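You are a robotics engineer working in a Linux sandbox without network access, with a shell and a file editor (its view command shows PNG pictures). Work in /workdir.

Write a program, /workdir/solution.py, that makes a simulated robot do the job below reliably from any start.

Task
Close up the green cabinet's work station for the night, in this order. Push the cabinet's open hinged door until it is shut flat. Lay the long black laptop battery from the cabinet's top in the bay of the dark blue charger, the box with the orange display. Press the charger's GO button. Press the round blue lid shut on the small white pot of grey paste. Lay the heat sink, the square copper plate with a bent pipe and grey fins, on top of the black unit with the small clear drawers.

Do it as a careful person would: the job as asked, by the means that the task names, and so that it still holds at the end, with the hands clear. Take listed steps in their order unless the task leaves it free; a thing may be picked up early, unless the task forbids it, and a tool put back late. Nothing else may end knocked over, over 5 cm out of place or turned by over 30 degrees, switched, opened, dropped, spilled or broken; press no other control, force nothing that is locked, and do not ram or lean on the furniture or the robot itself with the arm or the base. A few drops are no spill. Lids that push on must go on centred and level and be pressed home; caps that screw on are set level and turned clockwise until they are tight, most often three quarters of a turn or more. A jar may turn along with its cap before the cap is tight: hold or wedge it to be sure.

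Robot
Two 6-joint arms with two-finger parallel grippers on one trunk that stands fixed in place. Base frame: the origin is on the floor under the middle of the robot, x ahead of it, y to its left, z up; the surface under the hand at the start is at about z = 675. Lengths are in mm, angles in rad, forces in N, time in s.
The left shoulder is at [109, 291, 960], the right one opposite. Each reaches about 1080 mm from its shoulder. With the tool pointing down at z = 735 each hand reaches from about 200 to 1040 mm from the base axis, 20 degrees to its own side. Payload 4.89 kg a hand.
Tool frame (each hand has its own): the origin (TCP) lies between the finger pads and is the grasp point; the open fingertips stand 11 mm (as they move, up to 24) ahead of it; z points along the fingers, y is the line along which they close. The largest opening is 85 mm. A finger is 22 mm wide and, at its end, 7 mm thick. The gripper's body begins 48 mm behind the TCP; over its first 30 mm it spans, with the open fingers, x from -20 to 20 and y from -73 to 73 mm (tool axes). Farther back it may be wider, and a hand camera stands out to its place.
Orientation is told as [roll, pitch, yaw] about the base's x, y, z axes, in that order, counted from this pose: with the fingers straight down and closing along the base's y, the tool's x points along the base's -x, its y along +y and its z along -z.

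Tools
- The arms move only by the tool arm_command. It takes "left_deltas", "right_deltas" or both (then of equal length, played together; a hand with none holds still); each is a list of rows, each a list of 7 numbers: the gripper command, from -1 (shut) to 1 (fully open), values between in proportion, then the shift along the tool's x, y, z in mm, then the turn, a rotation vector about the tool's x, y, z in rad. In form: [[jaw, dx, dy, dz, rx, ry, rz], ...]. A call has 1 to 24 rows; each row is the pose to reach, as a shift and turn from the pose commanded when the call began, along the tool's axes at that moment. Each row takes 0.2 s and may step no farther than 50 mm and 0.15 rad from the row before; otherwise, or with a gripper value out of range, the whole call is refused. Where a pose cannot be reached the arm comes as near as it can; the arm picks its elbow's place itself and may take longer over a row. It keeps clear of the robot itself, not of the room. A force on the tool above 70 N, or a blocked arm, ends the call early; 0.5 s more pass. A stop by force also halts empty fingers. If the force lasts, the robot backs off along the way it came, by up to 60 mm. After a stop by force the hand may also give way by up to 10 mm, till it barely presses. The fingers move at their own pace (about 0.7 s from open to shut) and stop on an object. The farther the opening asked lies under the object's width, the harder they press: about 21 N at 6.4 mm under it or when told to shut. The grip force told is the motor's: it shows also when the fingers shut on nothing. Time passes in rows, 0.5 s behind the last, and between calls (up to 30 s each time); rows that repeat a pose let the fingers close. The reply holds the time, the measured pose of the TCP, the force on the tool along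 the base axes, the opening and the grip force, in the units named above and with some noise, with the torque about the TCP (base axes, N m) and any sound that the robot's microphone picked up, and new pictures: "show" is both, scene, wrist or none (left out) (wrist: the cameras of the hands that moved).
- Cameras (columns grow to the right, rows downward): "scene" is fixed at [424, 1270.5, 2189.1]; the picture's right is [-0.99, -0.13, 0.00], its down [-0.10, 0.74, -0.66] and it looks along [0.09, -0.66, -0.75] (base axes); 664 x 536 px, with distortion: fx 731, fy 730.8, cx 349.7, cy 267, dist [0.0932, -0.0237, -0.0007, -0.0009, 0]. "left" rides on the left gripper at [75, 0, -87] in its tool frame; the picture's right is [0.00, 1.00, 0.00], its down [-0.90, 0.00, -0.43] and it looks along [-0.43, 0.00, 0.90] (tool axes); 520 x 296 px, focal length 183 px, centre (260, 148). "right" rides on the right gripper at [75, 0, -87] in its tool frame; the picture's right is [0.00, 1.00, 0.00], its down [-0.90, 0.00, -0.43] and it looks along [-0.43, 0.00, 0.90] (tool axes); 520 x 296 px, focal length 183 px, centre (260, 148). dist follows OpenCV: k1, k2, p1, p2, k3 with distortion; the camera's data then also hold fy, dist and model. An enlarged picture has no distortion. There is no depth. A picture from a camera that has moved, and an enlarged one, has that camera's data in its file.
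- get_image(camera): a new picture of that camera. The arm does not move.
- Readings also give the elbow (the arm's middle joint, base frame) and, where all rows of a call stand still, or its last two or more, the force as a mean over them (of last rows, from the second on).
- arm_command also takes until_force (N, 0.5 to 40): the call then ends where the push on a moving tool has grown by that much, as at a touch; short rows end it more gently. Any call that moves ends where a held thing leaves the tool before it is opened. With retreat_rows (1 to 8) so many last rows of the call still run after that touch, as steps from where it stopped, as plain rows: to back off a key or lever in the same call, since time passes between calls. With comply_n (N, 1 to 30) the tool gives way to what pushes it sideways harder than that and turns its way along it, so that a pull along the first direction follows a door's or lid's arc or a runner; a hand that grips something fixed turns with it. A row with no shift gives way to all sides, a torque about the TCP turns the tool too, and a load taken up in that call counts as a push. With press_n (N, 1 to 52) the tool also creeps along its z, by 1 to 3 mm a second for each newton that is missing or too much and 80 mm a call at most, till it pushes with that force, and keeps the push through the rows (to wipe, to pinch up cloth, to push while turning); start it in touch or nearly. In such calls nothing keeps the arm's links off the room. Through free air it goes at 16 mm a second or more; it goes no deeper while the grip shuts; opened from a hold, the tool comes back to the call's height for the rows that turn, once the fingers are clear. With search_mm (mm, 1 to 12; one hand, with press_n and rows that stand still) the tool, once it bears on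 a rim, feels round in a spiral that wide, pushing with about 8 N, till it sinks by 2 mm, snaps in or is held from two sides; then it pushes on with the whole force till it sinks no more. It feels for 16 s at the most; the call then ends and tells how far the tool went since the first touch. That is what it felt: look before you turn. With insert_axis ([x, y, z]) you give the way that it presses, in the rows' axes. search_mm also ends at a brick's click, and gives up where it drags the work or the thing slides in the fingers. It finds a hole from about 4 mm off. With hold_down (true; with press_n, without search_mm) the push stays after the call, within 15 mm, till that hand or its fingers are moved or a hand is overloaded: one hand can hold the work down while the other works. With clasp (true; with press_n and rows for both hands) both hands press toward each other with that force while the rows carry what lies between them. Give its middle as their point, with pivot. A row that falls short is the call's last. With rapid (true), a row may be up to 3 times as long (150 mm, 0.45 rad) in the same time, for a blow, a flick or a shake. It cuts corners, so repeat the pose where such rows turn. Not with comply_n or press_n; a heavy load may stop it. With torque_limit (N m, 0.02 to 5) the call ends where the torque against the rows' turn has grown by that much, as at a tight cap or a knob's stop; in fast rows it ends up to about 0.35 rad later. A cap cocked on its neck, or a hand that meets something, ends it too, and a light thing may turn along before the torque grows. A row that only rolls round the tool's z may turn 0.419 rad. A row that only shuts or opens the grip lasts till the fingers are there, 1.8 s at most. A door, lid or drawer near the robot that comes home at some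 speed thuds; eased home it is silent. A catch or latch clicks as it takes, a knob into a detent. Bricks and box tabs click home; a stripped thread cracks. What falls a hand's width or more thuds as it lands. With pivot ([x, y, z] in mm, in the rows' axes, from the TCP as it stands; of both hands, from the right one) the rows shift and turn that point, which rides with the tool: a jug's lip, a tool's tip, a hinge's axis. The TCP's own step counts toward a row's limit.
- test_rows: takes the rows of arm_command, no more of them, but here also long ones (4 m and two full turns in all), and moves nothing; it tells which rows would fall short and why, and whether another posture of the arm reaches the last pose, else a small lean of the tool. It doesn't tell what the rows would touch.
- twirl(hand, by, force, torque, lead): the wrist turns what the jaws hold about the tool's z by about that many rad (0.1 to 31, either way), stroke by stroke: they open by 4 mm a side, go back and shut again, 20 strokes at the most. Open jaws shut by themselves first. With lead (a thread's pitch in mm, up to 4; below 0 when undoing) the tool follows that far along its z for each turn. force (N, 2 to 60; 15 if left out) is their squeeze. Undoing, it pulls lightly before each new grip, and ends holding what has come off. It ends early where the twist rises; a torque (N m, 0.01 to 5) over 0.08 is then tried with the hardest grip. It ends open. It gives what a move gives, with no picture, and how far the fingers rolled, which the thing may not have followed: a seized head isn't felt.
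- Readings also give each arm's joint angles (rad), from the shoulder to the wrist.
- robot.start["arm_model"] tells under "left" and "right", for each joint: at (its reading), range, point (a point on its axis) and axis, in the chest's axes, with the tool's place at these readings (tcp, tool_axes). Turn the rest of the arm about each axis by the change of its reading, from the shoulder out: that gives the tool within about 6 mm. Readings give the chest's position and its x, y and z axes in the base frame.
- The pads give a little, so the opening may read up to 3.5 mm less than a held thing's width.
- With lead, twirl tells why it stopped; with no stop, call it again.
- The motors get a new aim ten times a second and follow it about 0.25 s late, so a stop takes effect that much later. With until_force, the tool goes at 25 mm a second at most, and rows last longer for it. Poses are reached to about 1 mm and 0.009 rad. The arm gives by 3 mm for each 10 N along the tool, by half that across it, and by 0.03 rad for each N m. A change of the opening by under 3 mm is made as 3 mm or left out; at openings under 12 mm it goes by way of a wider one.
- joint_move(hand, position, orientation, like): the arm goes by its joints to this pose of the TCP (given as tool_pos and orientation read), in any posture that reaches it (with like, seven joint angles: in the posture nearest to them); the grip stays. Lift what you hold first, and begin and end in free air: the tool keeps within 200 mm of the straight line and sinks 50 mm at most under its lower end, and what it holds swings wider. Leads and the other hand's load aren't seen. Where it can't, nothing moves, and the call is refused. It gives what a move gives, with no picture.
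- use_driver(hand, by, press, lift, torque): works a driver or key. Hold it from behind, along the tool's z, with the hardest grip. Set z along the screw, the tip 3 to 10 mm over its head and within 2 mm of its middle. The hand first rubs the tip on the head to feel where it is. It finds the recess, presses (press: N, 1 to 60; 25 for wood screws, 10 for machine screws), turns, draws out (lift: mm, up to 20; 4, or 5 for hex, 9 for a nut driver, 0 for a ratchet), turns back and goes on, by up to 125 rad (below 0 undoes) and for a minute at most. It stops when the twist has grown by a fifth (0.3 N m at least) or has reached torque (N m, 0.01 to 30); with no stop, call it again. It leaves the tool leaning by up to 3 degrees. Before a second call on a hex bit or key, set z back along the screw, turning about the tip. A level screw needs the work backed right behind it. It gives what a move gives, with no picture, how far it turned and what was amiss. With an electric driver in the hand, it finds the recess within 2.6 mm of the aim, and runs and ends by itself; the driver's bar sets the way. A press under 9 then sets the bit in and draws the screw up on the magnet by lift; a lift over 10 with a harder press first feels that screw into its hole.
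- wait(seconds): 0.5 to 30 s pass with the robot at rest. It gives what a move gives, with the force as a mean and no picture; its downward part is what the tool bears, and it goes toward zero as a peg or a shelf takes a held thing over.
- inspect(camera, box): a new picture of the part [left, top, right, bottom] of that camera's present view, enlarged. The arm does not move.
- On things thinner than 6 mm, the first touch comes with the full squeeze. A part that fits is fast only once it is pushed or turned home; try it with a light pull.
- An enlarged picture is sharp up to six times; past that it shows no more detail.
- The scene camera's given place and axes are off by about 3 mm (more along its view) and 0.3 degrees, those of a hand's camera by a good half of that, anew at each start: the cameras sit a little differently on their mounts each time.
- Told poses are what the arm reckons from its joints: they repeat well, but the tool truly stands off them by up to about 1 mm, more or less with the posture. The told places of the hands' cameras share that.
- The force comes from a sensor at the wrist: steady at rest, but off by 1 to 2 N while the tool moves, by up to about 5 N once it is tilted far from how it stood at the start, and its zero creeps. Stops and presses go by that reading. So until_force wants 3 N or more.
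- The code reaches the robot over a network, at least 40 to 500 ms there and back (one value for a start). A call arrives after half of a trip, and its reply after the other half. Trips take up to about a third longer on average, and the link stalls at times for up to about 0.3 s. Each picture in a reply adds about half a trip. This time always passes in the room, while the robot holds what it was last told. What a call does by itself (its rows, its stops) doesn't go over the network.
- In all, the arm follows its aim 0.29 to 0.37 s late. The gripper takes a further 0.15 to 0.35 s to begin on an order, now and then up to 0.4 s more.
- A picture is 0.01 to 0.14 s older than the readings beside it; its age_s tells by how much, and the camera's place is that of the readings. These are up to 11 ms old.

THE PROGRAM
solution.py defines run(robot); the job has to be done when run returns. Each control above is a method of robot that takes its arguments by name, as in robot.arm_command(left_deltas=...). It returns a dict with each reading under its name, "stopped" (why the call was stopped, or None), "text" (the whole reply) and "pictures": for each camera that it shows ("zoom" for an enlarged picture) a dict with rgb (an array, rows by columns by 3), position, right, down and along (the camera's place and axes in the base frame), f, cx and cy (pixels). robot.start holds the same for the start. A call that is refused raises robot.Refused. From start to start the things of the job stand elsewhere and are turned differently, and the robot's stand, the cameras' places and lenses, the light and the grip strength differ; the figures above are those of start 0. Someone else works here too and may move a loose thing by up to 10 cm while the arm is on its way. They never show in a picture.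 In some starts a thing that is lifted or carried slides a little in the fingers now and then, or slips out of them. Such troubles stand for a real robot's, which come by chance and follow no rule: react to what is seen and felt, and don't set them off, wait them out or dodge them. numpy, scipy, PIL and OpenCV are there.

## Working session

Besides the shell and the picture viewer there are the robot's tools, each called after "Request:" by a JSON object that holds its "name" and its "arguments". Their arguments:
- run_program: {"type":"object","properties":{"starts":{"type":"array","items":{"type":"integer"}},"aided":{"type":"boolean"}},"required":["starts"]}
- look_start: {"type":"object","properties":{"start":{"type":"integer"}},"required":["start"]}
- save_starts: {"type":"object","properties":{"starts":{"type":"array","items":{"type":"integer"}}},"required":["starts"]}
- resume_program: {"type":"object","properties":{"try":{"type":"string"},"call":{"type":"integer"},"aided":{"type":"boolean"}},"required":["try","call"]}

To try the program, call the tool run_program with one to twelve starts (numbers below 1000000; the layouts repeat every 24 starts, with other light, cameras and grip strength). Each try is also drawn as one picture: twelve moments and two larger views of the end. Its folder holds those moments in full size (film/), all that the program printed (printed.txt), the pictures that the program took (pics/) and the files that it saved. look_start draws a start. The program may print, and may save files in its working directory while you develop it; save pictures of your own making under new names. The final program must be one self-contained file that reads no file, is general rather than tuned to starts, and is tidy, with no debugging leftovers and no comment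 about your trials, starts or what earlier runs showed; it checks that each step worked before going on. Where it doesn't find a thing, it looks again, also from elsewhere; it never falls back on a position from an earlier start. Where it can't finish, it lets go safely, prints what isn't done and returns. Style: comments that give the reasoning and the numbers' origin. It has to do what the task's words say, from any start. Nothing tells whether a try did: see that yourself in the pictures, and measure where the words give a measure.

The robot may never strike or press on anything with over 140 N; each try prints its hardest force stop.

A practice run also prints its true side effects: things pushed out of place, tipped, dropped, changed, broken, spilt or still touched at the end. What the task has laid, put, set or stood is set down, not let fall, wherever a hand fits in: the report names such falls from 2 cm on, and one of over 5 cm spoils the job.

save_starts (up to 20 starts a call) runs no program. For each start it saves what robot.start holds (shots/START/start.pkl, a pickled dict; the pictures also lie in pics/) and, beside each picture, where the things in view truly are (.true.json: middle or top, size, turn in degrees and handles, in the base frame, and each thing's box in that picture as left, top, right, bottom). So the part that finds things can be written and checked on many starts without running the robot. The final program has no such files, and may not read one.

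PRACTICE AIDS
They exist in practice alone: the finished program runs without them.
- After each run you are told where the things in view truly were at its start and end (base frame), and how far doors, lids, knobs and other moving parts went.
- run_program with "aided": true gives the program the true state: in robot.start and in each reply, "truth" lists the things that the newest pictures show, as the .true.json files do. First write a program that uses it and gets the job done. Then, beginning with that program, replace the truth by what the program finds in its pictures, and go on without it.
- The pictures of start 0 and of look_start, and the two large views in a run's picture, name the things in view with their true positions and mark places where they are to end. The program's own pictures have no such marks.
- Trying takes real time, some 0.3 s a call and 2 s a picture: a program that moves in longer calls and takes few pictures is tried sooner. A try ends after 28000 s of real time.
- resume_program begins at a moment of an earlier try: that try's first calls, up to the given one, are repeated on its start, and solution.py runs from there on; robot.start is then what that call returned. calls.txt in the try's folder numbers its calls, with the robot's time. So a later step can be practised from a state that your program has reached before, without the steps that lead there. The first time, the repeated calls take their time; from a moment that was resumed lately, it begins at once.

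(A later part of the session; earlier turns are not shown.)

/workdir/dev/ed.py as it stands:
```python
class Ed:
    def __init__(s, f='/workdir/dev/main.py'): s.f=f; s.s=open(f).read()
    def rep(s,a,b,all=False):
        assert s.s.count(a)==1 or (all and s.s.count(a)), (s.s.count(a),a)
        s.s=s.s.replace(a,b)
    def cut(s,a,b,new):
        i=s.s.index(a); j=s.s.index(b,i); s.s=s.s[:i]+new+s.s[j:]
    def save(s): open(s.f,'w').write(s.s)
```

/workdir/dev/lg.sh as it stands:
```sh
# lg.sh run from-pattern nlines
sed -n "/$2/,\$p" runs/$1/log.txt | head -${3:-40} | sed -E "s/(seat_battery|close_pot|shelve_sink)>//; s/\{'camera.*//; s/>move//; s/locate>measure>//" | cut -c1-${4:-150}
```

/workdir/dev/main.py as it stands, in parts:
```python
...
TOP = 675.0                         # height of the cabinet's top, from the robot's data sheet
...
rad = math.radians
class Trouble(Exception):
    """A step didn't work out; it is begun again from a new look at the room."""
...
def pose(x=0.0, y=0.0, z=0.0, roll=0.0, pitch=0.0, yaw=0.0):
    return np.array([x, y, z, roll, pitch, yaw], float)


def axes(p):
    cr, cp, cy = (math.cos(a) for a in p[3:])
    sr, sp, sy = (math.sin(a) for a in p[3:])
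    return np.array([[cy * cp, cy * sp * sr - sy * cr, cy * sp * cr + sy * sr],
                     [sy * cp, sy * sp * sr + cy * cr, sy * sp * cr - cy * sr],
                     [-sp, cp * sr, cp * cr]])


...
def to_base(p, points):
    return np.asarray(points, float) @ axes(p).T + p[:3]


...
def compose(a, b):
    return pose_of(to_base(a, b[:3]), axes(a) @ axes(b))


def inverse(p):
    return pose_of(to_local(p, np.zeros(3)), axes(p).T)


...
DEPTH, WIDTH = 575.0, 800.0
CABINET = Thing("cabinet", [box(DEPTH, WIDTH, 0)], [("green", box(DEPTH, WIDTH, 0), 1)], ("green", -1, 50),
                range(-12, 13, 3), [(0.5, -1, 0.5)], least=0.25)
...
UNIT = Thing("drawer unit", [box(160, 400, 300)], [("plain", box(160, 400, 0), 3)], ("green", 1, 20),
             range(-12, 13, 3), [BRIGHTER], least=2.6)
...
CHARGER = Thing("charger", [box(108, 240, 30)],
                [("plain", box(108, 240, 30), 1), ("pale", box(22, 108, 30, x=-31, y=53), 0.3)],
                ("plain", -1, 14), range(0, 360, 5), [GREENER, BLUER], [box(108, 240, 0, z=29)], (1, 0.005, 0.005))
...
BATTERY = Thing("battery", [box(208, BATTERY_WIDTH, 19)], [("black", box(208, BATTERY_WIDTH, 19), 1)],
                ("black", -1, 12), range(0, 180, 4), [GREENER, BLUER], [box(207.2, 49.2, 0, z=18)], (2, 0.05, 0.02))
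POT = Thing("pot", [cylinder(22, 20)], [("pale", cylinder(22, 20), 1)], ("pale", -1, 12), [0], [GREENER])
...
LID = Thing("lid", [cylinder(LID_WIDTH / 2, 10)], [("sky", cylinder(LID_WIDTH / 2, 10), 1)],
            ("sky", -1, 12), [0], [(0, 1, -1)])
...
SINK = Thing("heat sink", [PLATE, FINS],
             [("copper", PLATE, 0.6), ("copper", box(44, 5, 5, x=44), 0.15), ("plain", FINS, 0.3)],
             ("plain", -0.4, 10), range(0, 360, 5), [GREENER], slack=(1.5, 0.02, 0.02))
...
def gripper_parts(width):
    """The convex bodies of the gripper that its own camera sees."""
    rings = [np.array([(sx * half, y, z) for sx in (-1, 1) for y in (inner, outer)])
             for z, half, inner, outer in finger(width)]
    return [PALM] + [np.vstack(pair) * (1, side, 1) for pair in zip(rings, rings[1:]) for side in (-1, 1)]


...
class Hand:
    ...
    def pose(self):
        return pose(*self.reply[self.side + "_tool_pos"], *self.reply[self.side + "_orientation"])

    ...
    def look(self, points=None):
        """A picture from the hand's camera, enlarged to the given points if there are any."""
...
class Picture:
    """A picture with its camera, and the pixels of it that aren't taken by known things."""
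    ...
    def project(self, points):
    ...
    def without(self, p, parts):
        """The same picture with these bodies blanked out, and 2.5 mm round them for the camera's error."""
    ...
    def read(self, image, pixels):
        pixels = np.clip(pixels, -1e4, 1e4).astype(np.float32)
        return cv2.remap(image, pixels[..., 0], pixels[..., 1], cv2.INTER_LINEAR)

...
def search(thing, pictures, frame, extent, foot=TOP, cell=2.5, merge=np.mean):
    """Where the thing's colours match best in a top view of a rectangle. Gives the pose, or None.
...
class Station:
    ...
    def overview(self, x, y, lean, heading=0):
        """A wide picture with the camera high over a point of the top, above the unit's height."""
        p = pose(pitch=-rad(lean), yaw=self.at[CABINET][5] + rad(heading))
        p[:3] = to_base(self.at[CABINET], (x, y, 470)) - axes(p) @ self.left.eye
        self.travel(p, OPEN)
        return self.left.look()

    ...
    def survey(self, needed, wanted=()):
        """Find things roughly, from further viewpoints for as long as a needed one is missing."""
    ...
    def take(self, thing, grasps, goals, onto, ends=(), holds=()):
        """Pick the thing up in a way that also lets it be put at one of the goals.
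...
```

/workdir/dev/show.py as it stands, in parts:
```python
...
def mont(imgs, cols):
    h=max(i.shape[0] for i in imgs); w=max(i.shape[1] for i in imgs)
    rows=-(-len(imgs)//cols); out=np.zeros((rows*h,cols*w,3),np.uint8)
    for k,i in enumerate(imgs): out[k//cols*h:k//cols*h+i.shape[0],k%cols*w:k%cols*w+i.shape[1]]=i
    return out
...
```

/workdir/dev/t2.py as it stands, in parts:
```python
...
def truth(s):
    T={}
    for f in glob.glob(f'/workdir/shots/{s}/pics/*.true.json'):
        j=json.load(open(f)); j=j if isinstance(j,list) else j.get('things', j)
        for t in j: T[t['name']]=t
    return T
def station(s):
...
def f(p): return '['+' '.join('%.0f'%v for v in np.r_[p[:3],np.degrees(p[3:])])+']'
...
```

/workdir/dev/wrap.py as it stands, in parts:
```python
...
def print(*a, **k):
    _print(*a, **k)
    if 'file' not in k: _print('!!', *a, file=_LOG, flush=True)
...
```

View /tmp/a.png

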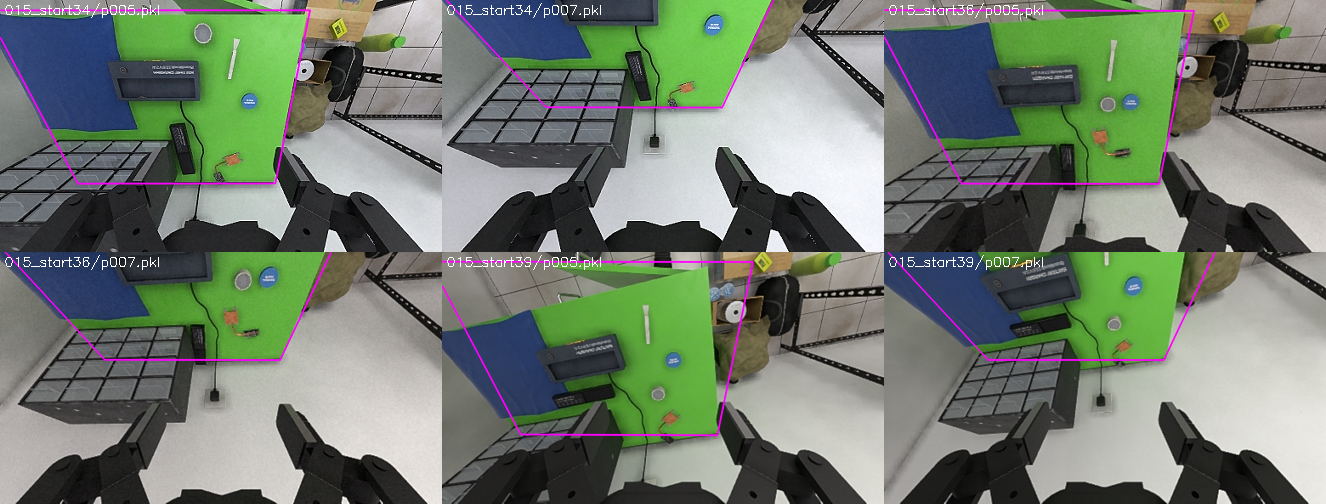

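```bash
cd /workdir && cat > /tmp/e3.py <<'EOF'
import sys; sys.path.insert(0,'/workdir/dev')
from ed import Ed
e=Ed()
e.rep('''def fit(thing, pictures, guess, reach=10.0, slack=None):
    """The pose at which the thing's outline lies on the pictures' edges; None if they don't bear it out."""
''','''def refine(thing, pictures, guess, reach, slack):
    """Move the thing's outline onto the pictures' edges. Gives the share of it that they bear out, and the pose."""
''')
e.rep('''        if len(scale) < 20:
            return None
''','''        if len(scale) < 20:
            return 0.0, guess
''')
e.rep('''    return p if agree > 0.5 and doubt < 2.5 else None
''','''    return agree * (doubt < 2.5), p


def fit(thing, pictures, guesses, reach=10.0, slack=None):
    """The best pose that the pictures bear out, starting from each of the guesses; None if there is none."""
    agree, p = max((refine(thing, pictures, guess, reach, slack) for guess in guesses), key=lambda result: result[0])
    return p if agree > thing.plain_view else None
''')
e.rep('''    slack:   how far its height, roll and pitch may be from those of lying flat
    """

    def __init__(self, name, parts, patches, around, turns, edges, outline=None, slack=(0.5, 0.003, 0.003), least=0.4):
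        self.name, self.parts, self.patches, self.around = name, parts, patches, around
        self.outline = outline or parts
        self.turns, self.edges, self.slack, self.least = turns, np.array(edges, np.float32), slack, least
''','''    slack:   how far its height, roll and pitch may be from those of lying flat
    least:   the match of colours, and the share of the outline, that must be seen to believe it
    """

    def __init__(self, name, parts, patches, around, turns, edges, outline=None, slack=(0.5, 0.003, 0.003),
                 least=(0.4, 0.5)):
        self.name, self.parts, self.patches, self.around = name, parts, patches, around
        self.outline = outline or parts
        self.turns, self.edges, self.slack = turns, np.array(edges, np.float32), slack
        self.least_match, self.least_outline = least
''')
e.rep("thing.plain_view","thing.least_outline")
e.rep("best, found = thing.least, None","best, found = thing.least_match, None")
e.rep("least=0.25)","least=(0.25, 0.3))")
e.rep("least=2.6)","least=(2.6, 0.5))")
e.rep("exact = fit(thing, [picture], found, slack","exact = fit(thing, [picture], [found], slack")
e.rep("support = fit(onto, [picture], self.at[onto], 8,","support = fit(onto, [picture], [self.at[onto]], 8,")
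e.cut('''        for swing in (0, 8, -8):''','''    def take(''','''        guesses = [compose(hand.pose, compose(pose(pitch=rad(swing)), held)) for swing in (0, 8, -8)]
        found = fit(thing, [picture], guesses, 8, slack=(4, 0.02, 0.06))
        if found is None or axes(found)[2, 2] < math.cos(rad(15)):
            raise Trouble(f"the {thing.name} lies askew in the fingers")
        hand.load = thing, compose(inverse(hand.pose), found)
        return found

''')
e.save()
EOF
python /tmp/e3.py && cat > dev/t5.py <<'EOF'
import sys,pickle,glob,os,re; sys.path.insert(0,'/workdir/dev')
from main import *
from t2 import f,truth
def load(r,n):
    d=pickle.load(open(f'{r}/p{n:03d}.pkl','rb')); p=Picture(d)
    return p.without(d['hand'],gripper_parts(d['width'])) if n!=2 and n!=3 else p
for r in sorted(glob.glob('/workdir/runs/01[2-9]*')):
    s=int(r.split('start')[1]); dy=truth(s%24)['green cabinet left door']['pivot'][1]-527
    ns=sorted(int(x[-7:-4]) for x in glob.glob(r+'/p0*.pkl'))
    pics=[load(r,n) for n in ns[3:5]]
    c=search(CABINET,pics,pose(750,0,TOP),(1200,1800),cell=8,merge=np.min)
    a,p=refine(CABINET,pics,c,40,None)
    u=search(UNIT,pics[1:],p,(DEPTH,WIDTH),cell=4)
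    us=[refine(UNIT,pics[1:],u+pose(y=k),15,None) for k in (-60,-40,-20,0,20)]
    print(r[-11:],f(c-pose(762.5,150+dy,675)),'%.2f'%a,f(p-pose(762.5,150+dy,675)),f(u-pose(920,dy-40,675))[:10],' '.join('%.2f(%.0f,%.0f)'%(a,q[0]-920,q[1]+40-dy) for a,q in us))
EOF
python dev/t5.py
```

```text
/012_start0 [12 6 0 0 0 3] 0.57 [3 1 -0 -0 0 0] [11 -8 0 0 0.00(-5,-55) 0.00(-5,-54) 0.00(1,11) 0.00(0,-1) 0.00(-5,14)
/012_start1 [12 10 0 0 0 3] 0.60 [3 -2 -0 -0 0 0] [10 -12 0  0.49(1,-57) 0.49(1,-57) 0.88(2,-4) 0.88(2,-4) 0.88(2,-4)
/012_start2 [4 4 0 0 0 0] 0.58 [1 2 -0 -0 0 0] [8 -8 0 0  0.34(-1,-57) 0.34(-2,-56) 0.71(1,-1) 0.71(1,-1) 0.71(0,-1)
/013_start2 [4 4 0 0 0 0] 0.59 [1 2 -0 -0 0 0] [9 -8 0 0  0.32(-1,-57) 0.32(-1,-56) 0.74(0,-1) 0.75(0,-1) 0.75(0,-1)
/013_start3 [4 14 0 0 0 0] 0.53 [2 3 -0 -0 0 0] [10 -6 0 0 0.00(-1,-52) 0.00(-4,-50) 0.00(-2,11) 0.00(-0,-0) 0.00(-0,13)
/014_start0 [12 6 0 0 0 3] 0.57 [3 1 -0 -0 0 0] [11 -7 0 0 0.38(-0,-57) 0.00(-4,-55) 0.61(-0,10) 0.60(1,-1) 0.60(-0,12)
/014_start1 [4 -6 0 0 0 0] 0.59 [3 -3 -0 -0 0 -0] [10 -13 0  0.49(2,-57) 0.49(2,-57) 0.88(3,-4) 0.88(3,-4) 0.88(3,-4)
/014_start3 [4 14 0 0 0 0] 0.52 [2 2 -0 -0 0 0] [10 -7 0 0 0.00(-5,-50) 0.00(-7,-49) 0.00(-5,12) 0.00(-1,-0) 0.00(-1,14)
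/014_start7 [12 6 0 0 0 3] 0.55 [7 1 -0 -0 0 0] [15 -8 0 0 0.38(4,-54) 0.38(3,-53) 0.65(5,6) 0.65(4,7) 0.64(4,8)
015_start25 [4 2 0 0 0 0] 0.60 [-1 1 -0 -0 0 0] [7 -8 0 0  0.43(-4,-56) 0.43(-4,-55) 0.82(-4,0) 0.82(-4,1) 0.66(-4,7)
015_start28 [12 2 0 0 0 3] 0.56 [3 -2 -0 -0 0 0] [11 -11 0  0.39(0,-59) 0.38(0,-59) 0.82(1,-3) 0.80(1,-3) 0.82(1,-3)
015_start29 [4 0 0 0 0 0] 0.59 [2 -1 -0 -0 0 0] [9 -10 0 0 0.47(-1,-54) 0.47(-1,-54) 0.88(-0,-3) 0.88(-0,-3) 0.88(-0,-3)
015_start30 [4 6 0 0 0 0] 0.60 [5 -1 -0 -0 0 0] [13 -10 0  0.47(2,-68) 0.00(2,-48) 0.94(3,-2) 0.94(3,-2) 0.94(3,-2)
015_start32 [4 2 0 0 0 0] 0.58 [-2 -4 -0 -0 0 -0] [5 -14 0 0 0.46(-4,-60) 0.46(-4,-59) 0.90(-4,-4) 0.90(-4,-4) 0.90(-4,-4)
015_start33 [4 10 0 0 0 3] 0.59 [-2 2 -0 -0 0 0] [6 -7 0 0  0.38(-5,-53) 0.38(-5,-53) 0.63(-5,9) 0.63(-5,10) 0.63(-5,11)
015_start34 [12 10 0 0 0 3] 0.48 [4 -3 -0 -0 0 0] [11 -9 0 0 0.52(1,-56) 0.52(1,-56) 0.76(1,8) 0.77(0,9) 0.78(-0,12)
015_start35 [12 6 0 0 0 3] 0.58 [4 -2 -0 -0 0 0] [11 -12 0  0.52(3,-57) 0.52(3,-56) 0.94(4,-4) 0.94(4,-4) 0.94(4,-3)
015_start36 [4 0 0 0 0 0] 0.59 [-0 1 -0 -0 0 0] [7 51 0 0  0.90(-1,-2) 0.90(-1,-1) 0.00(-2,29) 0.47(-2,50) 0.66(-2,102)
015_start37 [12 6 0 0 0 3] 0.58 [3 -2 -0 -0 0 0] [11 -12 0  0.48(1,-58) 0.49(1,-57) 0.87(2,-2) 0.87(2,-2) 0.86(2,-2)
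015_start38 [-4 -2 0 0 0 0] 0.52 [-2 0 -0 -0 0 0] [6 -9 0 0  0.00(-4,-66) 0.00(-4,-48) 0.00(-4,-2) 0.00(-4,-2) 0.00(-4,-2)
015_start39 [12 -2 0 0 0 0] 0.54 [6 -4 -0 -0 0 -0] [16 -15 0  0.00(5,-72) 0.00(5,-55) 0.94(5,-5) 0.95(5,-5) 0.95(5,-5)
```

```bash
cd /workdir && cat > /tmp/e4.py <<'EOF'
import sys; sys.path.insert(0,'/workdir/dev')
from ed import Ed
e=Ed()
e.cut('''    def find_furniture(self):''','''    def survey(''','''    def sight_cabinet(self, pictures):
        # Only the top is green at its own height from every side.
        cabinet = search(CABINET, pictures, pose(750, 0, TOP), (1200, 1800), cell=8, merge=np.min)
        if cabinet is None:
            self.at.pop(CABINET, None)
            raise Trouble("the cabinet isn't in view")
        self.at[CABINET] = cabinet

    def find_furniture(self):
        if CABINET not in self.at:
            scene = Picture(self.robot.get_image(camera="scene")["pictures"]["scene"])
            self.sight_cabinet([self.left.look(), self.right.look(), scene])
        aside = 20 * (self.failures % 4)
        pictures = [self.overview(-195, 180 + aside, 0), self.overview(-250, 130 - aside, 30)]
        self.sight_cabinet(pictures)
        cabinet = fit(CABINET, pictures, [self.at[CABINET]], 40)
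        if cabinet is None:
            raise Trouble("the cabinet's edges aren't clear")
        unit = search(UNIT, pictures[1:], cabinet, (DEPTH, WIDTH), cell=4)
        if unit is not None:
            # The battery, if it lies alongside, looks like more of the unit.
            guesses = [compose(unit, pose(y=y)) for y in (0, -30, -60, 30)]
            unit = fit(UNIT, [pictures[1], self.left.look(to_base(unit, UNIT.corners))], guesses, 15)
        if unit is None:
            raise Trouble("the drawer unit isn't in view")
        self.at[CABINET], self.at[UNIT] = cabinet, unit

''')
e.save()
EOF
python /tmp/e4.py; cat > dev/t6.py <<'EOF'
import sys,pickle,glob,os,re; sys.path.insert(0,'/workdir/dev')
from main import *
from t2 import f,truth
def load(r,n):
    d=pickle.load(open(f'{r}/p{n:03d}.pkl','rb')); p=Picture(d)
    return p.without(d['hand'],gripper_parts(d['width'])) if n!=2 and n!=3 else p
for r in sorted(glob.glob('/workdir/runs/01[4-9]*')):
    s=int(r.split('start')[1]); dy=truth(s%24)['green cabinet left door']['pivot'][1]-527
    if not os.path.exists(r+'/p008.pkl'): continue
    pics=[load(r,n) for n in (7,8)]
    u=search(UNIT,pics[:1],pose(762.5,150+dy,675),(DEPTH,WIDTH),cell=4)
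    us=[refine(UNIT,pics,u+pose(y=k),15,None) for k in (-60,-30,0,30)]
    print(r[-11:],' '.join('%.2f(%.0f,%.0f,%.1f)'%(a,q[0]-920,q[1]+40-dy,np.degrees(q[5])) for a,q in us))
EOF
python dev/t6.py 2>&1 | tail -16; sh dev/lg.sh 015_start28 "take>" 16 150; python dev/show.py /tmp/a.png 2 1.2 $(ls runs/015_start28/p02[2-9].pkl runs/015_start28/p03[0-9].pkl | head -4)
```

```text
/014_start0 0.36(2,-60,0.2) 0.00(2,-37,0.2) 0.86(3,2,0.6) 0.86(3,2,0.6)
/014_start1 0.49(4,-58,-0.6) 0.88(3,-4,-0.6) 0.88(3,-4,-0.6) 0.37(4,16,-0.6)
/014_start3 0.26(1,-55,-0.0) 0.15(1,-34,-0.0) 0.76(4,3,-0.2) 0.76(3,3,-0.2)
/014_start7 0.47(7,-57,-0.1) 0.36(7,-31,-0.1) 0.86(8,0,0.1) 0.86(8,0,0.1)
015_start25 0.49(-1,-58,-0.7) 0.36(-1,-34,-0.7) 0.84(0,1,-0.1) 0.84(0,1,-0.1)
015_start28 0.48(2,-61,0.1) 0.88(2,-3,0.3) 0.88(2,-3,0.3) 0.88(2,-3,0.3)
015_start29 0.48(2,-58,-0.2) 0.89(2,-3,-0.2) 0.89(2,-3,-0.2) 0.39(2,18,-0.2)
015_start30 0.47(5,-71,0.0) 0.93(5,-2,0.2) 0.93(5,-2,0.2) 0.94(5,-2,0.2)
015_start32 0.49(-3,-61,-0.4) 0.89(-2,-4,-0.1) 0.89(-2,-4,-0.1) 0.89(-2,-4,-0.1)
015_start33 0.36(-3,-56,-0.2) 0.26(-3,-35,-0.2) 0.84(-2,2,0.1) 0.84(-2,2,0.1)
015_start35 0.51(5,-59,-0.1) 0.94(5,-4,-0.2) 0.94(5,-4,-0.2) 0.94(5,-4,-0.2)
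015_start36 0.91(0,-2,0.0) 0.90(0,-2,0.0) 0.46(0,50,-0.1) 0.62(0,102,-0.2)
015_start37 0.51(3,-59,0.0) 0.00(3,-31,0.0) 0.87(3,-3,0.0) 0.87(3,-3,0.0)
015_start38 0.38(-1,-70,0.2) 0.87(-1,-2,0.4) 0.87(-1,-2,0.4) 0.87(-1,-2,0.4)ls: cannot access 'runs/015_start28/p02[2-9].pkl': No such file or directory
```

View /tmp/a.png

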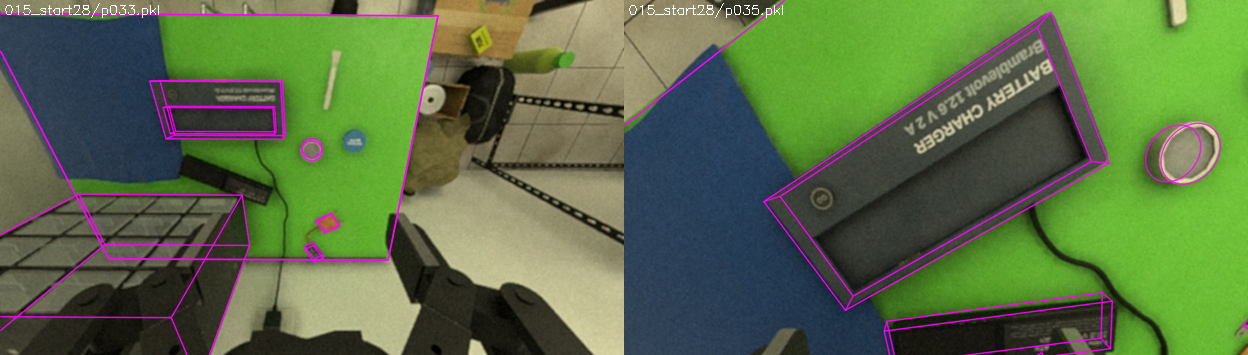

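```bash
cd /workdir && sed -n '/seat_battery/,$p' runs/015_start28/log.txt | head -34 | sed -E "s/seat_battery>//; s/\{'camera.*//; s/>move//" | cut -c1-130; cat > dev/cols.py <<'EOF'
import sys,pickle; sys.path.insert(0,'/workdir/dev')
from main import *
from show import mont
ims=[]
for f in sys.argv[3:]:
    d=pickle.load(open(f,'rb')); p=Picture(d)
    ims.append(cv2.resize(d['rgb'],(440,250)))
    for c in sys.argv[2].split(','): ims.append(cv2.resize(np.dstack([(p.colour[c]*255).astype(np.uint8)]*3),(440,250)))
cv2.imwrite(sys.argv[1],mont(ims,1+len(sys.argv[2].split(',')))[...,::-1])
EOF
python dev/cols.py /tmp/a.png black,sky runs/015_start28/p016.pkl runs/015_start28/p018.pkl runs/015_start38/p018.pkl
```

```text
17 25.5 survey>overview>travel 4 [644.2 227.0 1057.5 -0.1 0.0 0.6] F [0.0, -0.2, 0.0] w 85.1 0.1 
18 survey>overview>look get_image 
      search charger [637.9 46.7 675.0 0.0 0.0 0.4] err [ 0.9 -3.3  0. ] yaw -90.0 tilt 0
      search battery [795.5 27.7 675.0 0.0 0.0 68.4] err [-1.5 -5.3  0.5] yaw -114.0 tilt 0
      search pot [719.2 227.2 675.0 0.0 0.0 0.4] err [ 0.2 -0.8  0. ] yaw -47.0 tilt 0
      search lid None 
      search heat sink [921.4 271.1 675.0 0.0 0.0 300.4] err [ 4.  -1.8  0.5] yaw -59.0 tilt 0
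19 29.6 locate>travel 6 [681.1 47.0 877.3 -0.1 5.2 -0.1] F [0.3, -0.1, -0.2] w 85.1 0.2 
20 locate>measure>look inspect 
      search charger [637.3 48.1 675.0 0.0 0.0 0.4] err [ 0.3 -1.9  0. ] yaw -90.0 tilt 0
      search charger [637.3 48.1 675.0 0.0 0.0 0.4] err [ 0.3 -1.9  0. ] yaw -90.0 tilt 0
      fit charger [638.1 48.6 674.7 -0.1 0.1 0.4] err [ 1.1 -1.3 -0.3] yaw -90.0 tilt 0
      search battery [667.6 26.9 675.0 0.0 0.0 92.4] err [-129.4   -6.1    0.5] yaw -114.0 tilt 0
      search battery [665.5 42.9 705.0 0.0 0.0 88.4] err [-131.5    9.9   30.5] yaw -114.0 tilt 0
      fit battery None 
21 33.6 touch>travel 3 [654.7 48.0 781.5 -0.2 0.1 0.5] F [0.3, -0.1, 0.2] w 0.0 32.7 
22 34.5 touch 1 [653.9 48.5 754.0 -0.2 0.1 0.5] F [0.0, 0.0, 0.4] w 0.0 32.1 
23 36.4 touch>feel 6 [654.5 48.5 730.5 -0.2 0.1 0.5] F [-0.1, 0.0, 0.2] w 0.0 32.4 
24 37.3 move 1 [654.9 48.4 770.2 -0.3 0.0 0.5] F [0.3, -0.2, -0.7] w 0.0 32.0 
25 40.4 settle_battery>travel 12 [654.6 42.8 777.0 -0.1 0.0 -89.6] F [0.4, 0.0, 0.0] w 0.0 32.2 
26 42.7 settle_battery>travel>grip 3 [654.6 42.8 777.0 -0.1 0.0 -89.5] F [0.2, -0.1, -0.2] w 85.1 0.0 
27 43.5 settle_battery 1 [654.7 42.7 747.5 -0.1 0.0 -89.5] F [-0.1, -0.4, 0.1] w 85.1 0.0 
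28 45.2 settle_battery>feel 5 [655.1 42.1 727.3 -0.1 0.0 -89.5] F [0.2, -0.5, 0.3] w 85.1 0.0 
29 47.5 settle_battery>grip 3 [655.1 42.1 727.3 -0.1 0.0 -89.5] F [0.2, -0.3, 0.1] w 0.0 29.7 
!! lay the battery in the charger: the fingers didn't close on the battery
30 48.6 recover 2 [655.0 42.5 776.8 -0.1 0.0 -89.5] F [0.3, 0.0, -0.6] w 0.0 29.5 
31 51.7 survey>overview>travel 12 [644.8 226.5 1056.9 -0.1 0.2 0.6] F [0.4, -0.3, -0.1] w 0.0 29.7 
32 53.8 survey>overview>travel>grip 3 [644.7 226.3 1056.9 -0.1 0.3 0.6] F [0.3, -0.1, 0.0] w 84.8 0.1 
33 survey>overview>look get_image 
      search charger [637.9 46.7 675.0 0.0 0.0 0.4] err [ 0.9 -3.3  0. ] yaw -90.0 tilt 0
      search battery [793.0 27.7 675.0 0.0 0.0 68.4] err [-4.  -5.3  0.5] yaw -114.0 tilt 0
      search pot [719.2 227.2 675.0 0.0 0.0 0.4] err [ 0.2 -0.8  0. ] yaw -47.0 tilt 0
      search lid None 
      search heat sink [918.9 271.1 675.0 0.0 0.0 300.4] err [ 1.5 -1.8  0.5] yaw -59.0 tilt 0
```

View /tmp/a.png

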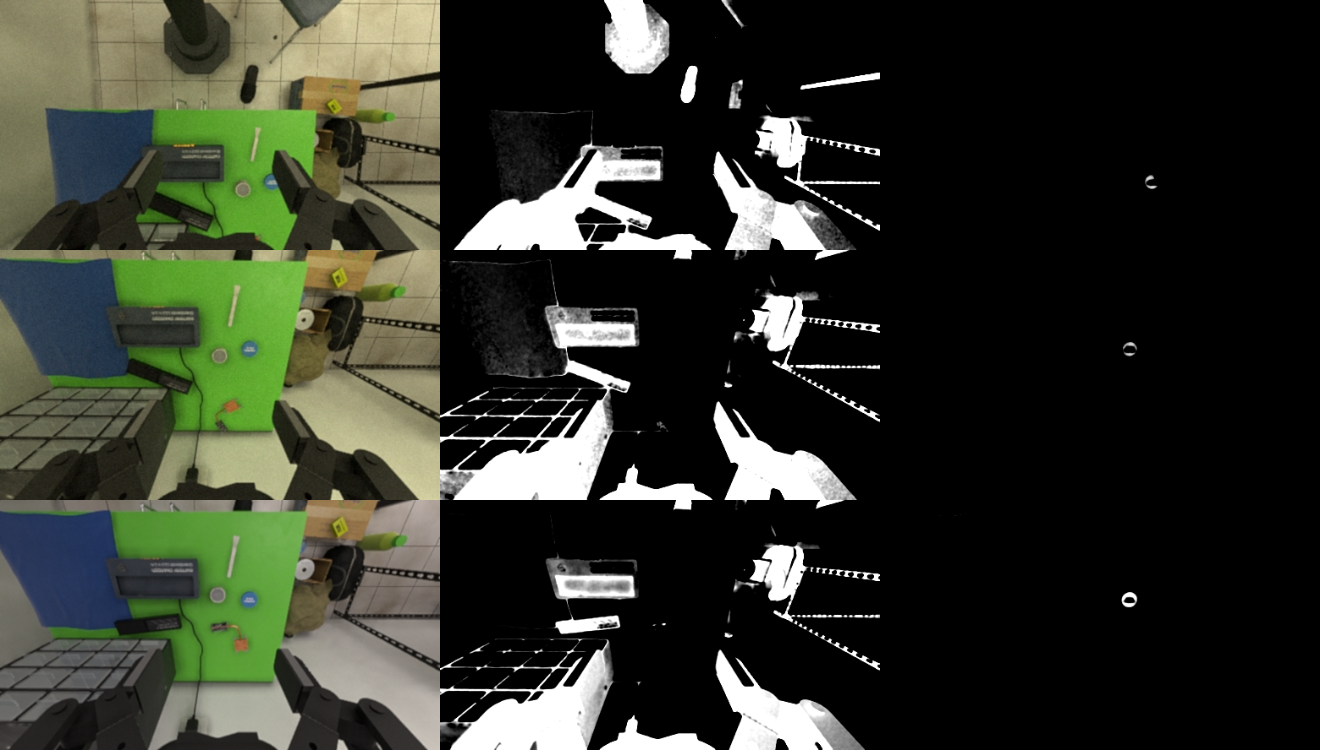

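```bash
cd /workdir && cat > dev/t7.py <<'EOF'
import sys,pickle,glob,os,re; sys.path.insert(0,'/workdir/dev')
from main import *
from t2 import f,station
def med(p,pts): return np.median(p.read(p.rgb,p.project(np.array(pts,float))[None])[0],0)
seen=set(); rows=[]
for r in sorted(glob.glob('/workdir/runs/01[2-9]*')+glob.glob('/workdir/runs/008*')):
    s=int(r.split('start')[1])
    if s in seen or not os.path.exists(r+'/p005.pkl'): continue
    d=pickle.load(open(r+'/p005.pkl','rb'))
    if d['rgb'].shape[1]!=520: continue
    seen.add(s); st,T,dy=station(s%24); at=st.at; p=Picture(d)
    g=lambda th,xs,ys,z: to_base(at[th],[(x,y,z) for x in xs for y in ys])
    ring=[(19*math.cos(a),19*math.sin(a),10) for a in np.arange(0,6.28,.3)]
    c=dict(green=np.median(p.rgb[p.colour['green']>.9],0), wall=med(p,[(1060,y+dy,z) for y in range(300,600,20) for z in (700,740,780)]),
      lid=med(p,to_base(at[LID],ring)), bat=med(p,g(BATTERY,range(20,90,5),range(-15,16,5),19)), bay=med(p,g(CHARGER,range(5,30,5),range(-80,81,10),18)),
      chg=med(p,g(CHARGER,range(-45,-20,5),range(-55,-10,5),30)), cloth=med(p,[(x,y+dy,679) for x in range(500,760,20) for y in range(-150,0,20)]),
      pot=med(p,g(POT,range(-10,11,4),range(-10,11,4),19)), cop=med(p,g(SINK,range(-12,13,4),range(-12,13,4),4)))
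    rows.append((s,c))
fm=lambda v:'%3d %3d %3d'%tuple(v)
print('   ',' | '.join('%-11s'%k for k in rows[0][1]))
for s,c in rows: print('%2d '%s,' | '.join(fm(v) for v in c.values()))
pickle.dump(rows,open('/tmp/rows.pkl','wb'))
EOF
python dev/t7.py
```

```text
    green       | wall        | lid         | bat         | bay         | chg         | cloth       | pot         | cop        
 0   85 150  53 | 165 170 155 |  61 103 140 |  14  14  14 |  42  45  51 |  51  54  61 |  35  51  88 | 110 109 107 | 154  95  60
 1  103 188  70 | 192 206 191 |  77 131 176 |  22  23  24 |  50  57  65 |  60  67  77 |  41  64 111 | 132 136 138 | 172 113  71
 2   84 149  52 | 162 167 152 |  60 104 138 |  18  18  18 |  43  47  53 |  51  55  61 |  37  55  93 | 109 108 106 | 157  97  61
 3   88 154  56 | 174 178 164 |  65 108 142 |  15  14  15 |  42  45  52 |  52  56  63 |  36  52  90 | 116 113 113 | 169 105  66
 7   97 176  65 | 182 194 181 |  72 122 159 |  27  28  28 |  48  55  63 |  60  67  76 |  43  65 112 | 124 127 128 | 183 117  77
25   85 152  54 | 166 171 159 |  62 106 142 |  17  17  17 |  42  46  52 |  49  53  60 |  34  51  89 | 114 114 113 | 147  93  57
28   93 165  46 | 179 183 135 |  70 114 122 |  21  20  14 |  45  49  43 |  55  59  51 |  40  58  78 | 118 116  91 | 166 105  50
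29   96 178  64 | 178 192 175 |  70 121 165 |  22  23  23 |  48  55  62 |  59  66  74 |  42  64 109 | 124 128 127 | 183 119  76
30   97 175  63 | 181 189 174 |  68 118 160 |  24  25  25 |  48  53  60 |  61  67  75 |  44  64 109 | 126 127 126 | 171 112  69
32   99 176  62 | 181 189 173 |  71 122 161 |  19  19  19 |  48  53  59 |  57  63  70 |  40  61 102 | 130 131 127 | 171 109  67
33   90 159  55 | 177 181 164 |  64 108 142 |  20  19  19 |  45  49  53 |  53  57  62 |  37  55  93 | 119 117 113 | 160 101  60
34  100 182  70 | 188 197 194 |  73 128 180 |  28  28  30 |  50  57  67 |  60  67  79 |  41  62 113 | 131 135 142 | 179 117  78
35   97 170  60 | 177 181 164 |  71 119 154 |  22  21  21 |  48  52  58 |  59  63  70 |  42  61 102 | 125 123 120 | 172 107  66
36   93 164  59 | 181 186 174 |  66 111 154 |  26  26  25 |  47  50  58 |  55  60  68 |  40  58 100 | 123 121 122 | 175 107  70
37   92 155  53 | 178 176 155 |  66 106 140 |  20  18  17 |  46  47  51 |  55  56  61 |  38  53  87 | 118 111 106 | 176 104  63
38   88 153  54 | 172 175 158 |  67 107 137 |  19  18  18 |  43  46  51 |  52  56  62 |  38  54  91 | 113 110 108 | 164 101  63
39   92 165  59 | 172 179 166 |  64 112 147 |  23  23  23 |  42  46  53 |  54  60  67 |  42  59  97 | 122 123 121 | 161 105  64
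```

```bash
cd /workdir && for s in 38 32; do echo == $s; sed -n '/lift>look/,$p' runs/015_start$s/log.txt | head -42 | grep -v "search charger" | sed -E "s/seat_battery>//; s/lower_battery>//; s/\{'camera.*//; s/>move//; s/ yaw/ y/" | cut -c1-125; done
```

```text
== 38
42 take>lift>look get_image 
      fit battery [754.0 118.0 707.3 -0.4 2.7 -73.2] err [-2.8  2.6 -0.3] y -73.0 tilt 6
43 67.6 carry>travel 6 [653.5 202.0 740.1 0.8 -22.7 -89.9] F [0.5, -0.2, -2.9] w 51.6 40.1 
44 align>look inspect 
      fit battery [652.0 185.1 718.5 -0.1 1.6 -88.7] err [-2.   3.9 -1. ] y -90.0 tilt 5
      fit charger [635.7 152.0 674.9 -0.0 -0.0 0.3] err [-2.3  2.  -0.1] y -90.0 tilt 0
45 68.8 move 2 [653.3 177.0 738.9 1.1 -20.2 -90.9] F [-0.4, 0.3, -2.8] w 51.6 40.1 
46 70.3 feel 7 [653.4 176.9 728.7 1.1 -20.2 -90.9] F [0.0, 0.6, -1.8] w 51.6 40.6 TOUCH
47 71.2 slide_home 1 [653.3 176.8 728.7 1.1 -20.2 -90.9] F [-0.4, 0.6, -1.9] w 51.6 40.8 
48 73.0 slide_home>feel 6 [653.6 164.4 729.2 1.1 -20.2 -90.9] F [-0.2, -0.1, -2.5] w 51.6 40.1 TOUCH
49 74.7 slide_home>release>grip 3 [653.5 164.5 729.1 1.1 -20.2 -90.9] F [-0.6, 0.2, 0.0] w 63.5 0.1 
50 75.5 slide_home>release 1 [653.3 164.7 773.7 1.2 -20.2 -90.9] F [-0.9, 0.4, -0.7] w 63.5 0.0 
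51 79.3 locate>travel 15 [678.4 152.2 877.0 -0.1 5.0 0.0] F [-0.9, 0.8, -1.5] w 63.5 0.1 
52 81.0 locate>travel>grip 3 [678.4 152.2 877.1 -0.1 5.0 0.0] F [-0.7, 0.7, -1.2] w 85.3 0.0 
53 locate>measure>look inspect 
      fit charger [636.3 140.4 676.1 -0.2 0.1 -0.8] err [-2.7 -1.5  1.1] y -91.0 tilt 0
      search battery [654.0 138.6 705.0 0.0 0.0 92.4] err [ 0.  -4.4  5.5] y -91.0 tilt 15
      search battery [654.0 138.6 705.0 0.0 0.0 92.4] err [ 0.  -4.4  5.5] y -91.0 tilt 15
      fit battery [654.4 141.9 723.6 0.3 0.3 89.3] err [ 0.5 -1.1 24.1] y -91.0 tilt 15
54 83.4 touch>travel 3 [652.1 140.3 781.4 -0.2 0.1 0.3] F [-0.1, 0.1, -0.2] w 0.0 29.9 
55 84.2 touch 1 [652.1 140.1 754.4 -0.2 0.1 0.4] F [0.4, 0.4, 0.2] w 0.0 30.1 
56 85.8 touch>feel 6 [652.4 140.2 745.0 -0.2 0.1 0.4] F [0.4, 0.4, 0.6] w 0.0 30.2 TOUCH
57 86.7 move 1 [652.2 140.2 784.7 -0.2 0.0 0.4] F [-0.6, -0.1, -0.7] w 0.0 29.6 
58 89.8 settle_battery>travel 12 [652.4 142.2 776.5 -0.1 -0.1 -91.0] F [-0.7, -0.2, -0.4] w 0.0 30.2 
59 92.0 settle_battery>travel>grip 3 [652.8 142.3 776.9 0.0 -0.1 -91.0] F [-0.4, 0.1, -0.2] w 84.7 0.0 
60 92.9 settle_battery 1 [653.1 142.0 747.0 -0.1 -0.1 -91.0] F [-0.2, 0.1, 0.3] w 84.7 0.0 
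61 94.6 settle_battery>feel 5 [652.8 142.0 726.5 -0.1 -0.1 -91.0] F [-0.1, 0.6, -0.4] w 84.7 0.2 
62 97.0 settle_battery>grip 3 [653.0 142.0 726.9 0.0 -0.1 -90.9] F [0.1, 0.9, 0.1] w 52.5 41.1 
63 97.9 settle_battery>slide_home 1 [653.2 142.0 727.3 0.0 -0.2 -90.9] F [-0.1, 0.7, -0.1] w 52.5 40.6 
64 99.2 settle_battery>slide_home>feel 2 [653.2 138.2 727.0 0.1 -0.2 -90.9] F [-1.3, -0.2, 1.4] w 52.5 40.6 TOUCH
65 101.0 settle_battery>slide_home>release>grip 3 [653.2 138.4 728.0 0.1 -0.2 -90.9] F [-0.4, 0.6, -0.1] w 64.7 0.1 
66 102.1 settle_battery>slide_home>release 2 [653.2 138.9 773.9 0.1 -0.2 -90.9] F [-0.1, 0.6, -0.7] w 64.4 0.1 
67 105.3 locate>travel 12 [679.8 140.5 877.1 0.4 5.1 -0.1] F [-0.7, 0.3, -1.0] w 64.7 0.1 
68 107.0 locate>travel>grip 3 [679.9 140.5 877.4 0.4 5.1 -0.2] F [-0.6, 0.1, -0.9] w 85.3 0.0 
69 locate>measure>look inspect 
      fit charger [636.2 139.1 676.1 -0.1 0.1 -0.9] err [-2.8 -0.9  1.1] y -91.0 tilt 0
      search battery [653.2 134.2 705.0 0.0 0.0 92.4] err [ 0.2 -4.8  5.5] y -91.0 tilt 15
      search battery [653.2 134.2 705.0 0.0 0.0 92.4] err [ 0.2 -4.8  5.5] y -91.0 tilt 15
== 32
43 take>lift>look get_image 
      fit battery [775.1 71.7 706.2 -0.1 2.1 -86.0] err [-1.8  2.3 -0.3] y -86.0 tilt 2
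44 74.6 carry>travel 6 [651.9 99.7 741.7 -0.3 -12.0 -89.0] F [0.3, 0.0, -4.1] w 50.0 43.9 
45 align>look inspect 
      fit battery [652.5 84.6 721.0 -0.4 1.8 -89.7] err [0.5 2.4 2.5] y -90.0 tilt 1
      fit charger [636.3 51.9 674.9 -0.0 -0.0 -0.3] err [-1.7  1.9 -0.1] y -90.0 tilt 0
46 75.8 move 1 [651.1 74.6 738.5 -0.2 -9.7 -89.5] F [0.5, 0.7, -3.6] w 50.0 44.6 
47 77.3 feel 7 [651.5 74.3 731.9 -0.3 -10.1 -89.6] F [-0.3, -0.2, -3.4] w 50.0 44.3 TOUCH
48 78.2 move 1 [652.4 74.7 738.8 0.1 -9.4 -89.6] F [-0.2, -0.4, -4.5] w 50.0 43.9 
49 79.3 carry>travel 2 [652.0 102.7 739.3 0.2 -13.5 -89.7] F [1.0, -0.5, -4.1] w 50.0 44.2 
50 align>look inspect 
      fit battery [652.5 87.5 720.2 0.2 -0.0 -90.3] err [0.5 2.5 3.7] y -90.0 tilt 2
      fit charger [636.1 51.8 674.9 -0.0 0.0 -0.3] err [-1.9  1.8 -0.1] y -90.0 tilt 0
51 80.7 move 2 [652.6 73.8 738.1 0.3 -9.3 -89.7] F [0.0, 0.8, -3.5] w 50.0 44.5 
52 82.2 feel 7 [652.8 73.3 732.2 0.2 -9.5 -89.7] F [0.4, -1.0, -2.8] w 50.0 44.4 TOUCH
53 83.2 move 1 [651.8 74.8 737.9 0.1 -9.0 -89.6] F [0.2, -0.3, -4.2] w 50.0 44.3 
54 84.3 carry>travel 2 [651.5 102.5 738.2 0.1 -13.3 -89.7] F [0.6, -0.4, -3.6] w 50.0 44.3 
55 align>look inspect 
      fit battery [652.9 87.4 719.6 0.1 0.1 -90.1] err [1.9 3.4 4.1] y -90.0 tilt 2
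      fit charger [636.4 52.0 674.9 -0.0 -0.0 -0.3] err [-1.6  2.  -0.1] y -90.0 tilt 0
56 85.7 move 2 [651.1 74.4 737.0 -0.1 -9.2 -89.7] F [0.6, 0.8, -3.4] w 50.0 44.3 
57 87.2 feel 7 [651.1 73.9 731.3 0.1 -9.7 -89.9] F [0.2, -0.1, -3.0] w 50.0 44.5 TOUCH
58 88.1 move 1 [651.0 74.6 737.0 -0.1 -8.6 -89.8] F [-0.2, 0.5, -3.4] w 50.0 44.7 
!! lay the battery in the charger: the battery doesn't go into the bay
59 89.2 recover>set_back 2 [651.1 74.3 767.3 -0.2 -7.9 -89.8] F [-0.3, 0.2, -4.5] w 50.0 44.2 
60 91.2 recover>set_back>travel 6 [776.5 86.3 772.7 0.2 -9.4 -85.1] F [0.4, -0.6, -2.7] w 50.0 44.5 
61 95.9 recover>set_back>feel 21 [776.6 87.3 702.9 0.0 -8.8 -85.1] F [0.4, -0.2, -1.0] w 50.0 44.7 TOUCH
62 97.6 recover>set_back>release>grip 3 [776.6 87.3 703.0 0.0 -8.8 -85.1] F [0.4, 0.1, -0.2] w 62.3 0.1 
63 98.7 recover>set_back>release 2 [776.5 87.2 747.2 0.2 -8.9 -85.1] F [0.0, -0.1, -1.6] w 62.3 0.0 
64 99.8 recover 2 [774.6 95.0 795.8 0.3 -9.0 -85.1] F [1.1, 0.0, -1.0] w 62.3 0.0 
65 103.0 survey>overview>travel 12 [640.5 228.1 1056.4 0.1 -0.2 0.3] F [0.1, -0.1, -0.6] w 62.3 0.1 
66 104.9 survey>overview>travel>grip 3 [640.4 227.9 1056.4 0.2 -0.2 0.3] F [0.3, 0.4, -0.2] w 85.3 0.1 
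67 survey>overview>look get_image 
      search battery [773.5 71.5 675.0 0.0 0.0 92.0] err [-4.5  1.5 -3.5] y -85.0 tilt 2
      search pot [748.5 216.5 675.0 0.0 0.0 -0.0] err [-2.5 -2.5  0. ] y -177.0 tilt 0
      search lid [698.5 316.5 675.0 0.0 0.0 -0.0] err [-1.5 -3.5  0. ] y -90.0 tilt 0
      search heat sink [916.0 231.4 675.0 0.0 0.0 345.0] err [-1.4 -4.1  0.5] y -15.0 tilt 0
68 108.5 locate>travel 7 [671.1 24.6 877.2 0.2 5.0 -30.0] F [-0.3, 0.4, -0.1] w 85.3 0.1 
69 locate>measure>look inspect 
```

```bash
cd /workdir && python dev/show.py /tmp/a.png 3 0.85 runs/015_start38/p036.pkl! runs/015_start38/p042.pkl runs/015_start38/p044.pkl runs/015_start38/p053.pkl! runs/015_start32/p045.pkl runs/015_start32/p050.pkl 2>&1 | tail -1; sed -n '/take>/,/lift>look/p' runs/015_start38/log.txt | grep -E "close_on|pull|lift|fit" | head -14 | sed -E "s/seat_battery>//; s/lower_battery>//; s/\{'camera.*//; s/>move//; s/ yaw/ y/" | cut -c1-125; grep -h -A2 "lower_battery>align" runs/01[45]*/log.txt | grep fit | sed -E 's/ +fit //' | awk 'NR%2{a=$0;next}{print a; print "   " $0}' | sed -E 's/battery \[[^ ]+ [^ ]+ [^ ]+ /bat [/; s/charger \[[^]]*\]/chg/' | paste - - | cut -c1-130
```

```text
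      fit battery [780.8 100.2 675.2 -0.3 1.1 96.6] err [-1.3  1.4 -2.3] y -84.0 tilt 1
25 38.6 take>close_on 3 [771.9 177.5 735.1 0.1 -19.9 -83.5] F [-0.2, 0.2, 0.6] w 63.2 0.1 
26 40.8 take>close_on>feel 8 [772.8 167.9 706.8 0.1 -20.0 -83.5] F [0.2, -0.2, 1.2] w 63.2 0.0 
27 43.1 take>close_on>grip 3 [772.9 168.0 707.1 0.2 -20.0 -83.4] F [0.2, -0.3, 0.8] w 49.9 40.2 
28 44.6 take>pull 4 [741.1 180.7 717.4 0.1 -20.0 -73.5] F [2.1, -2.0, 0.4] w 49.9 40.5 
29 45.7 take>pull>feel 3 [741.4 180.6 717.2 -0.1 -20.0 -73.4] F [0.9, -2.2, 0.4] w 49.9 40.8 TOUCH
30 47.4 take>pull>release>grip 3 [741.0 181.6 716.0 -0.1 -20.0 -73.4] F [0.3, 0.0, 1.0] w 62.3 0.0 
31 48.2 take>pull>release 1 [739.5 182.7 760.3 0.0 -20.0 -73.4] F [-0.7, -0.1, 0.1] w 62.3 0.0 
      fit battery [759.2 115.1 674.3 4.8 -0.2 106.9] err [-3.   0.3 -7.2] y -73.0 tilt 6
      fit battery [760.7 115.7 677.0 1.6 -1.4 107.2] err [-2.   0.6 -4.5] y -73.0 tilt 6
37 58.4 take>close_on 3 [752.4 144.3 730.8 0.2 -20.0 -73.0] F [-0.9, -0.4, 1.0] w 66.4 0.1 
38 60.6 take>close_on>feel 8 [755.7 134.5 702.2 0.2 -20.0 -73.0] F [-0.3, -0.3, 0.6] w 66.4 0.0 
39 62.9 take>close_on>grip 3 [755.6 134.4 702.7 0.3 -20.0 -73.1] F [0.1, -0.5, 0.7] w 51.6 40.4 
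40 64.0 take>lift 2 [751.5 134.7 705.8 0.3 -19.9 -73.1] F [0.0, -0.3, -2.9] w 51.6 40.2 
bat [0.1 -0.2 -89.9] err [ 0.6  0.7 -1.4] yaw -90.0 tilt 2	   chg err [ 1.7  0.6 -0. ] yaw -90.0 tilt 0
bat [0.0 -0.3 -90.4] err [ 2.  -0.1  1.3] yaw -90.0 tilt 0	   chg err [ 1.3 -7.2 -0.1] yaw -90.0 tilt 0
bat [0.2 -0.3 -89.9] err [-0.2  0.5 -3. ] yaw -90.0 tilt 1	   chg err [ 1.7  1.2 -0.1] yaw -90.0 tilt 0
bat [-0.1 -0.5 -90.5] err [ 1.1  3.2 -1.3] yaw -90.0 tilt 0	   chg err [ 2.1 -4.2  0. ] yaw -90.0 tilt 0
bat [0.0 -1.2 -89.8] err [ 1.3 -3.6  2.1] yaw -90.0 tilt 0	   chg err [-0.  -6.5 -0.1] yaw -90.0 tilt 0
bat [-0.1 0.4 -89.9] err [ 0.5  0.6 -0.6] yaw -90.0 tilt 1	   chg err [-0.4  0.3  0.1] yaw -90.0 tilt 0
bat [0.1 -0.8 -89.9] err [ 1.2  0.3 -3.2] yaw -90.0 tilt 0	   chg err [ 3.2 -4.2 -0.1] yaw -90.0 tilt 0
bat [-0.4 1.8 -89.7] err [0.5 2.4 2.5] yaw -90.0 tilt 1	   chg err [-1.7  1.9 -0.1] yaw -90.0 tilt 0
bat [0.2 -0.0 -90.3] err [0.5 2.5 3.7] yaw -90.0 tilt 2	   chg err [-1.9  1.8 -0.1] yaw -90.0 tilt 0
bat [0.1 0.1 -90.1] err [1.9 3.4 4.1] yaw -90.0 tilt 2	   chg err [-1.6  2.  -0.1] yaw -90.0 tilt 0
bat [-0.2 1.2 -90.3] err [0.7 1.2 3.2] yaw -90.0 tilt 0	   chg err [-1.6  1.7 -0. ] yaw -90.0 tilt 0
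bat [-0.3 1.1 -90.2] err [1.6 1.  6.4] yaw -90.0 tilt 1	   chg err [-1.9  2.2 -0. ] yaw -90.0 tilt 0
bat [-0.1 0.7 -90.0] err [2.2 1.8 1.2] yaw -90.0 tilt 1	   chg err [ 1.4  1.2 -0.1] yaw -90.0 tilt 0
bat [0.2 -0.6 -90.1] err [2.3 1.9 1.3] yaw -90.0 tilt 2	   chg err [ 1.6  1.3 -0.1] yaw -90.0 tilt 0
bat [-0.0 0.6 -90.0] err [ 2.4 -3.  10.8] yaw -90.0 tilt 8	   chg err [ 3.5  0.1 -0.1] yaw -90.0 tilt 0
bat [-0.1 -2.5 -90.7] err [ 1.5 -1.2  5.7] yaw -91.0 tilt 0	   chg err [ 3.4 -0.2 -0.1] yaw -90.0 tilt 0
bat [0.4 -0.9 -90.3] err [ 2.3 -1.1  3.3] yaw -90.0 tilt 0	   chg err [ 3.6 -0.3 -0.1] yaw -90.0 tilt 0
bat [0.0 0.5 -90.0] err [ 2.  -0.6 -2. ] yaw -90.0 tilt 1	   chg err [ 3.8  0.  -0.1] yaw -90.0 tilt 0
bat [-0.1 -0.2 -89.7] err [ 1.4 -2.8 -1.8] yaw -90.0 tilt 1	   chg err [ 1.5 -2.4  0.3] yaw -90.0 tilt 0
bat [-0.4 0.7 -89.7] err [ 2.7 -0.1  1. ] yaw -90.0 tilt 1	   chg err [ 2.6 -0.3 -0. ] yaw -90.0 tilt 0
bat [-0.1 1.6 -88.7] err [-2.   3.9 -1. ] yaw -90.0 tilt 5	   chg err [-2.3  2.  -0.1] yaw -90.0 tilt 0
```

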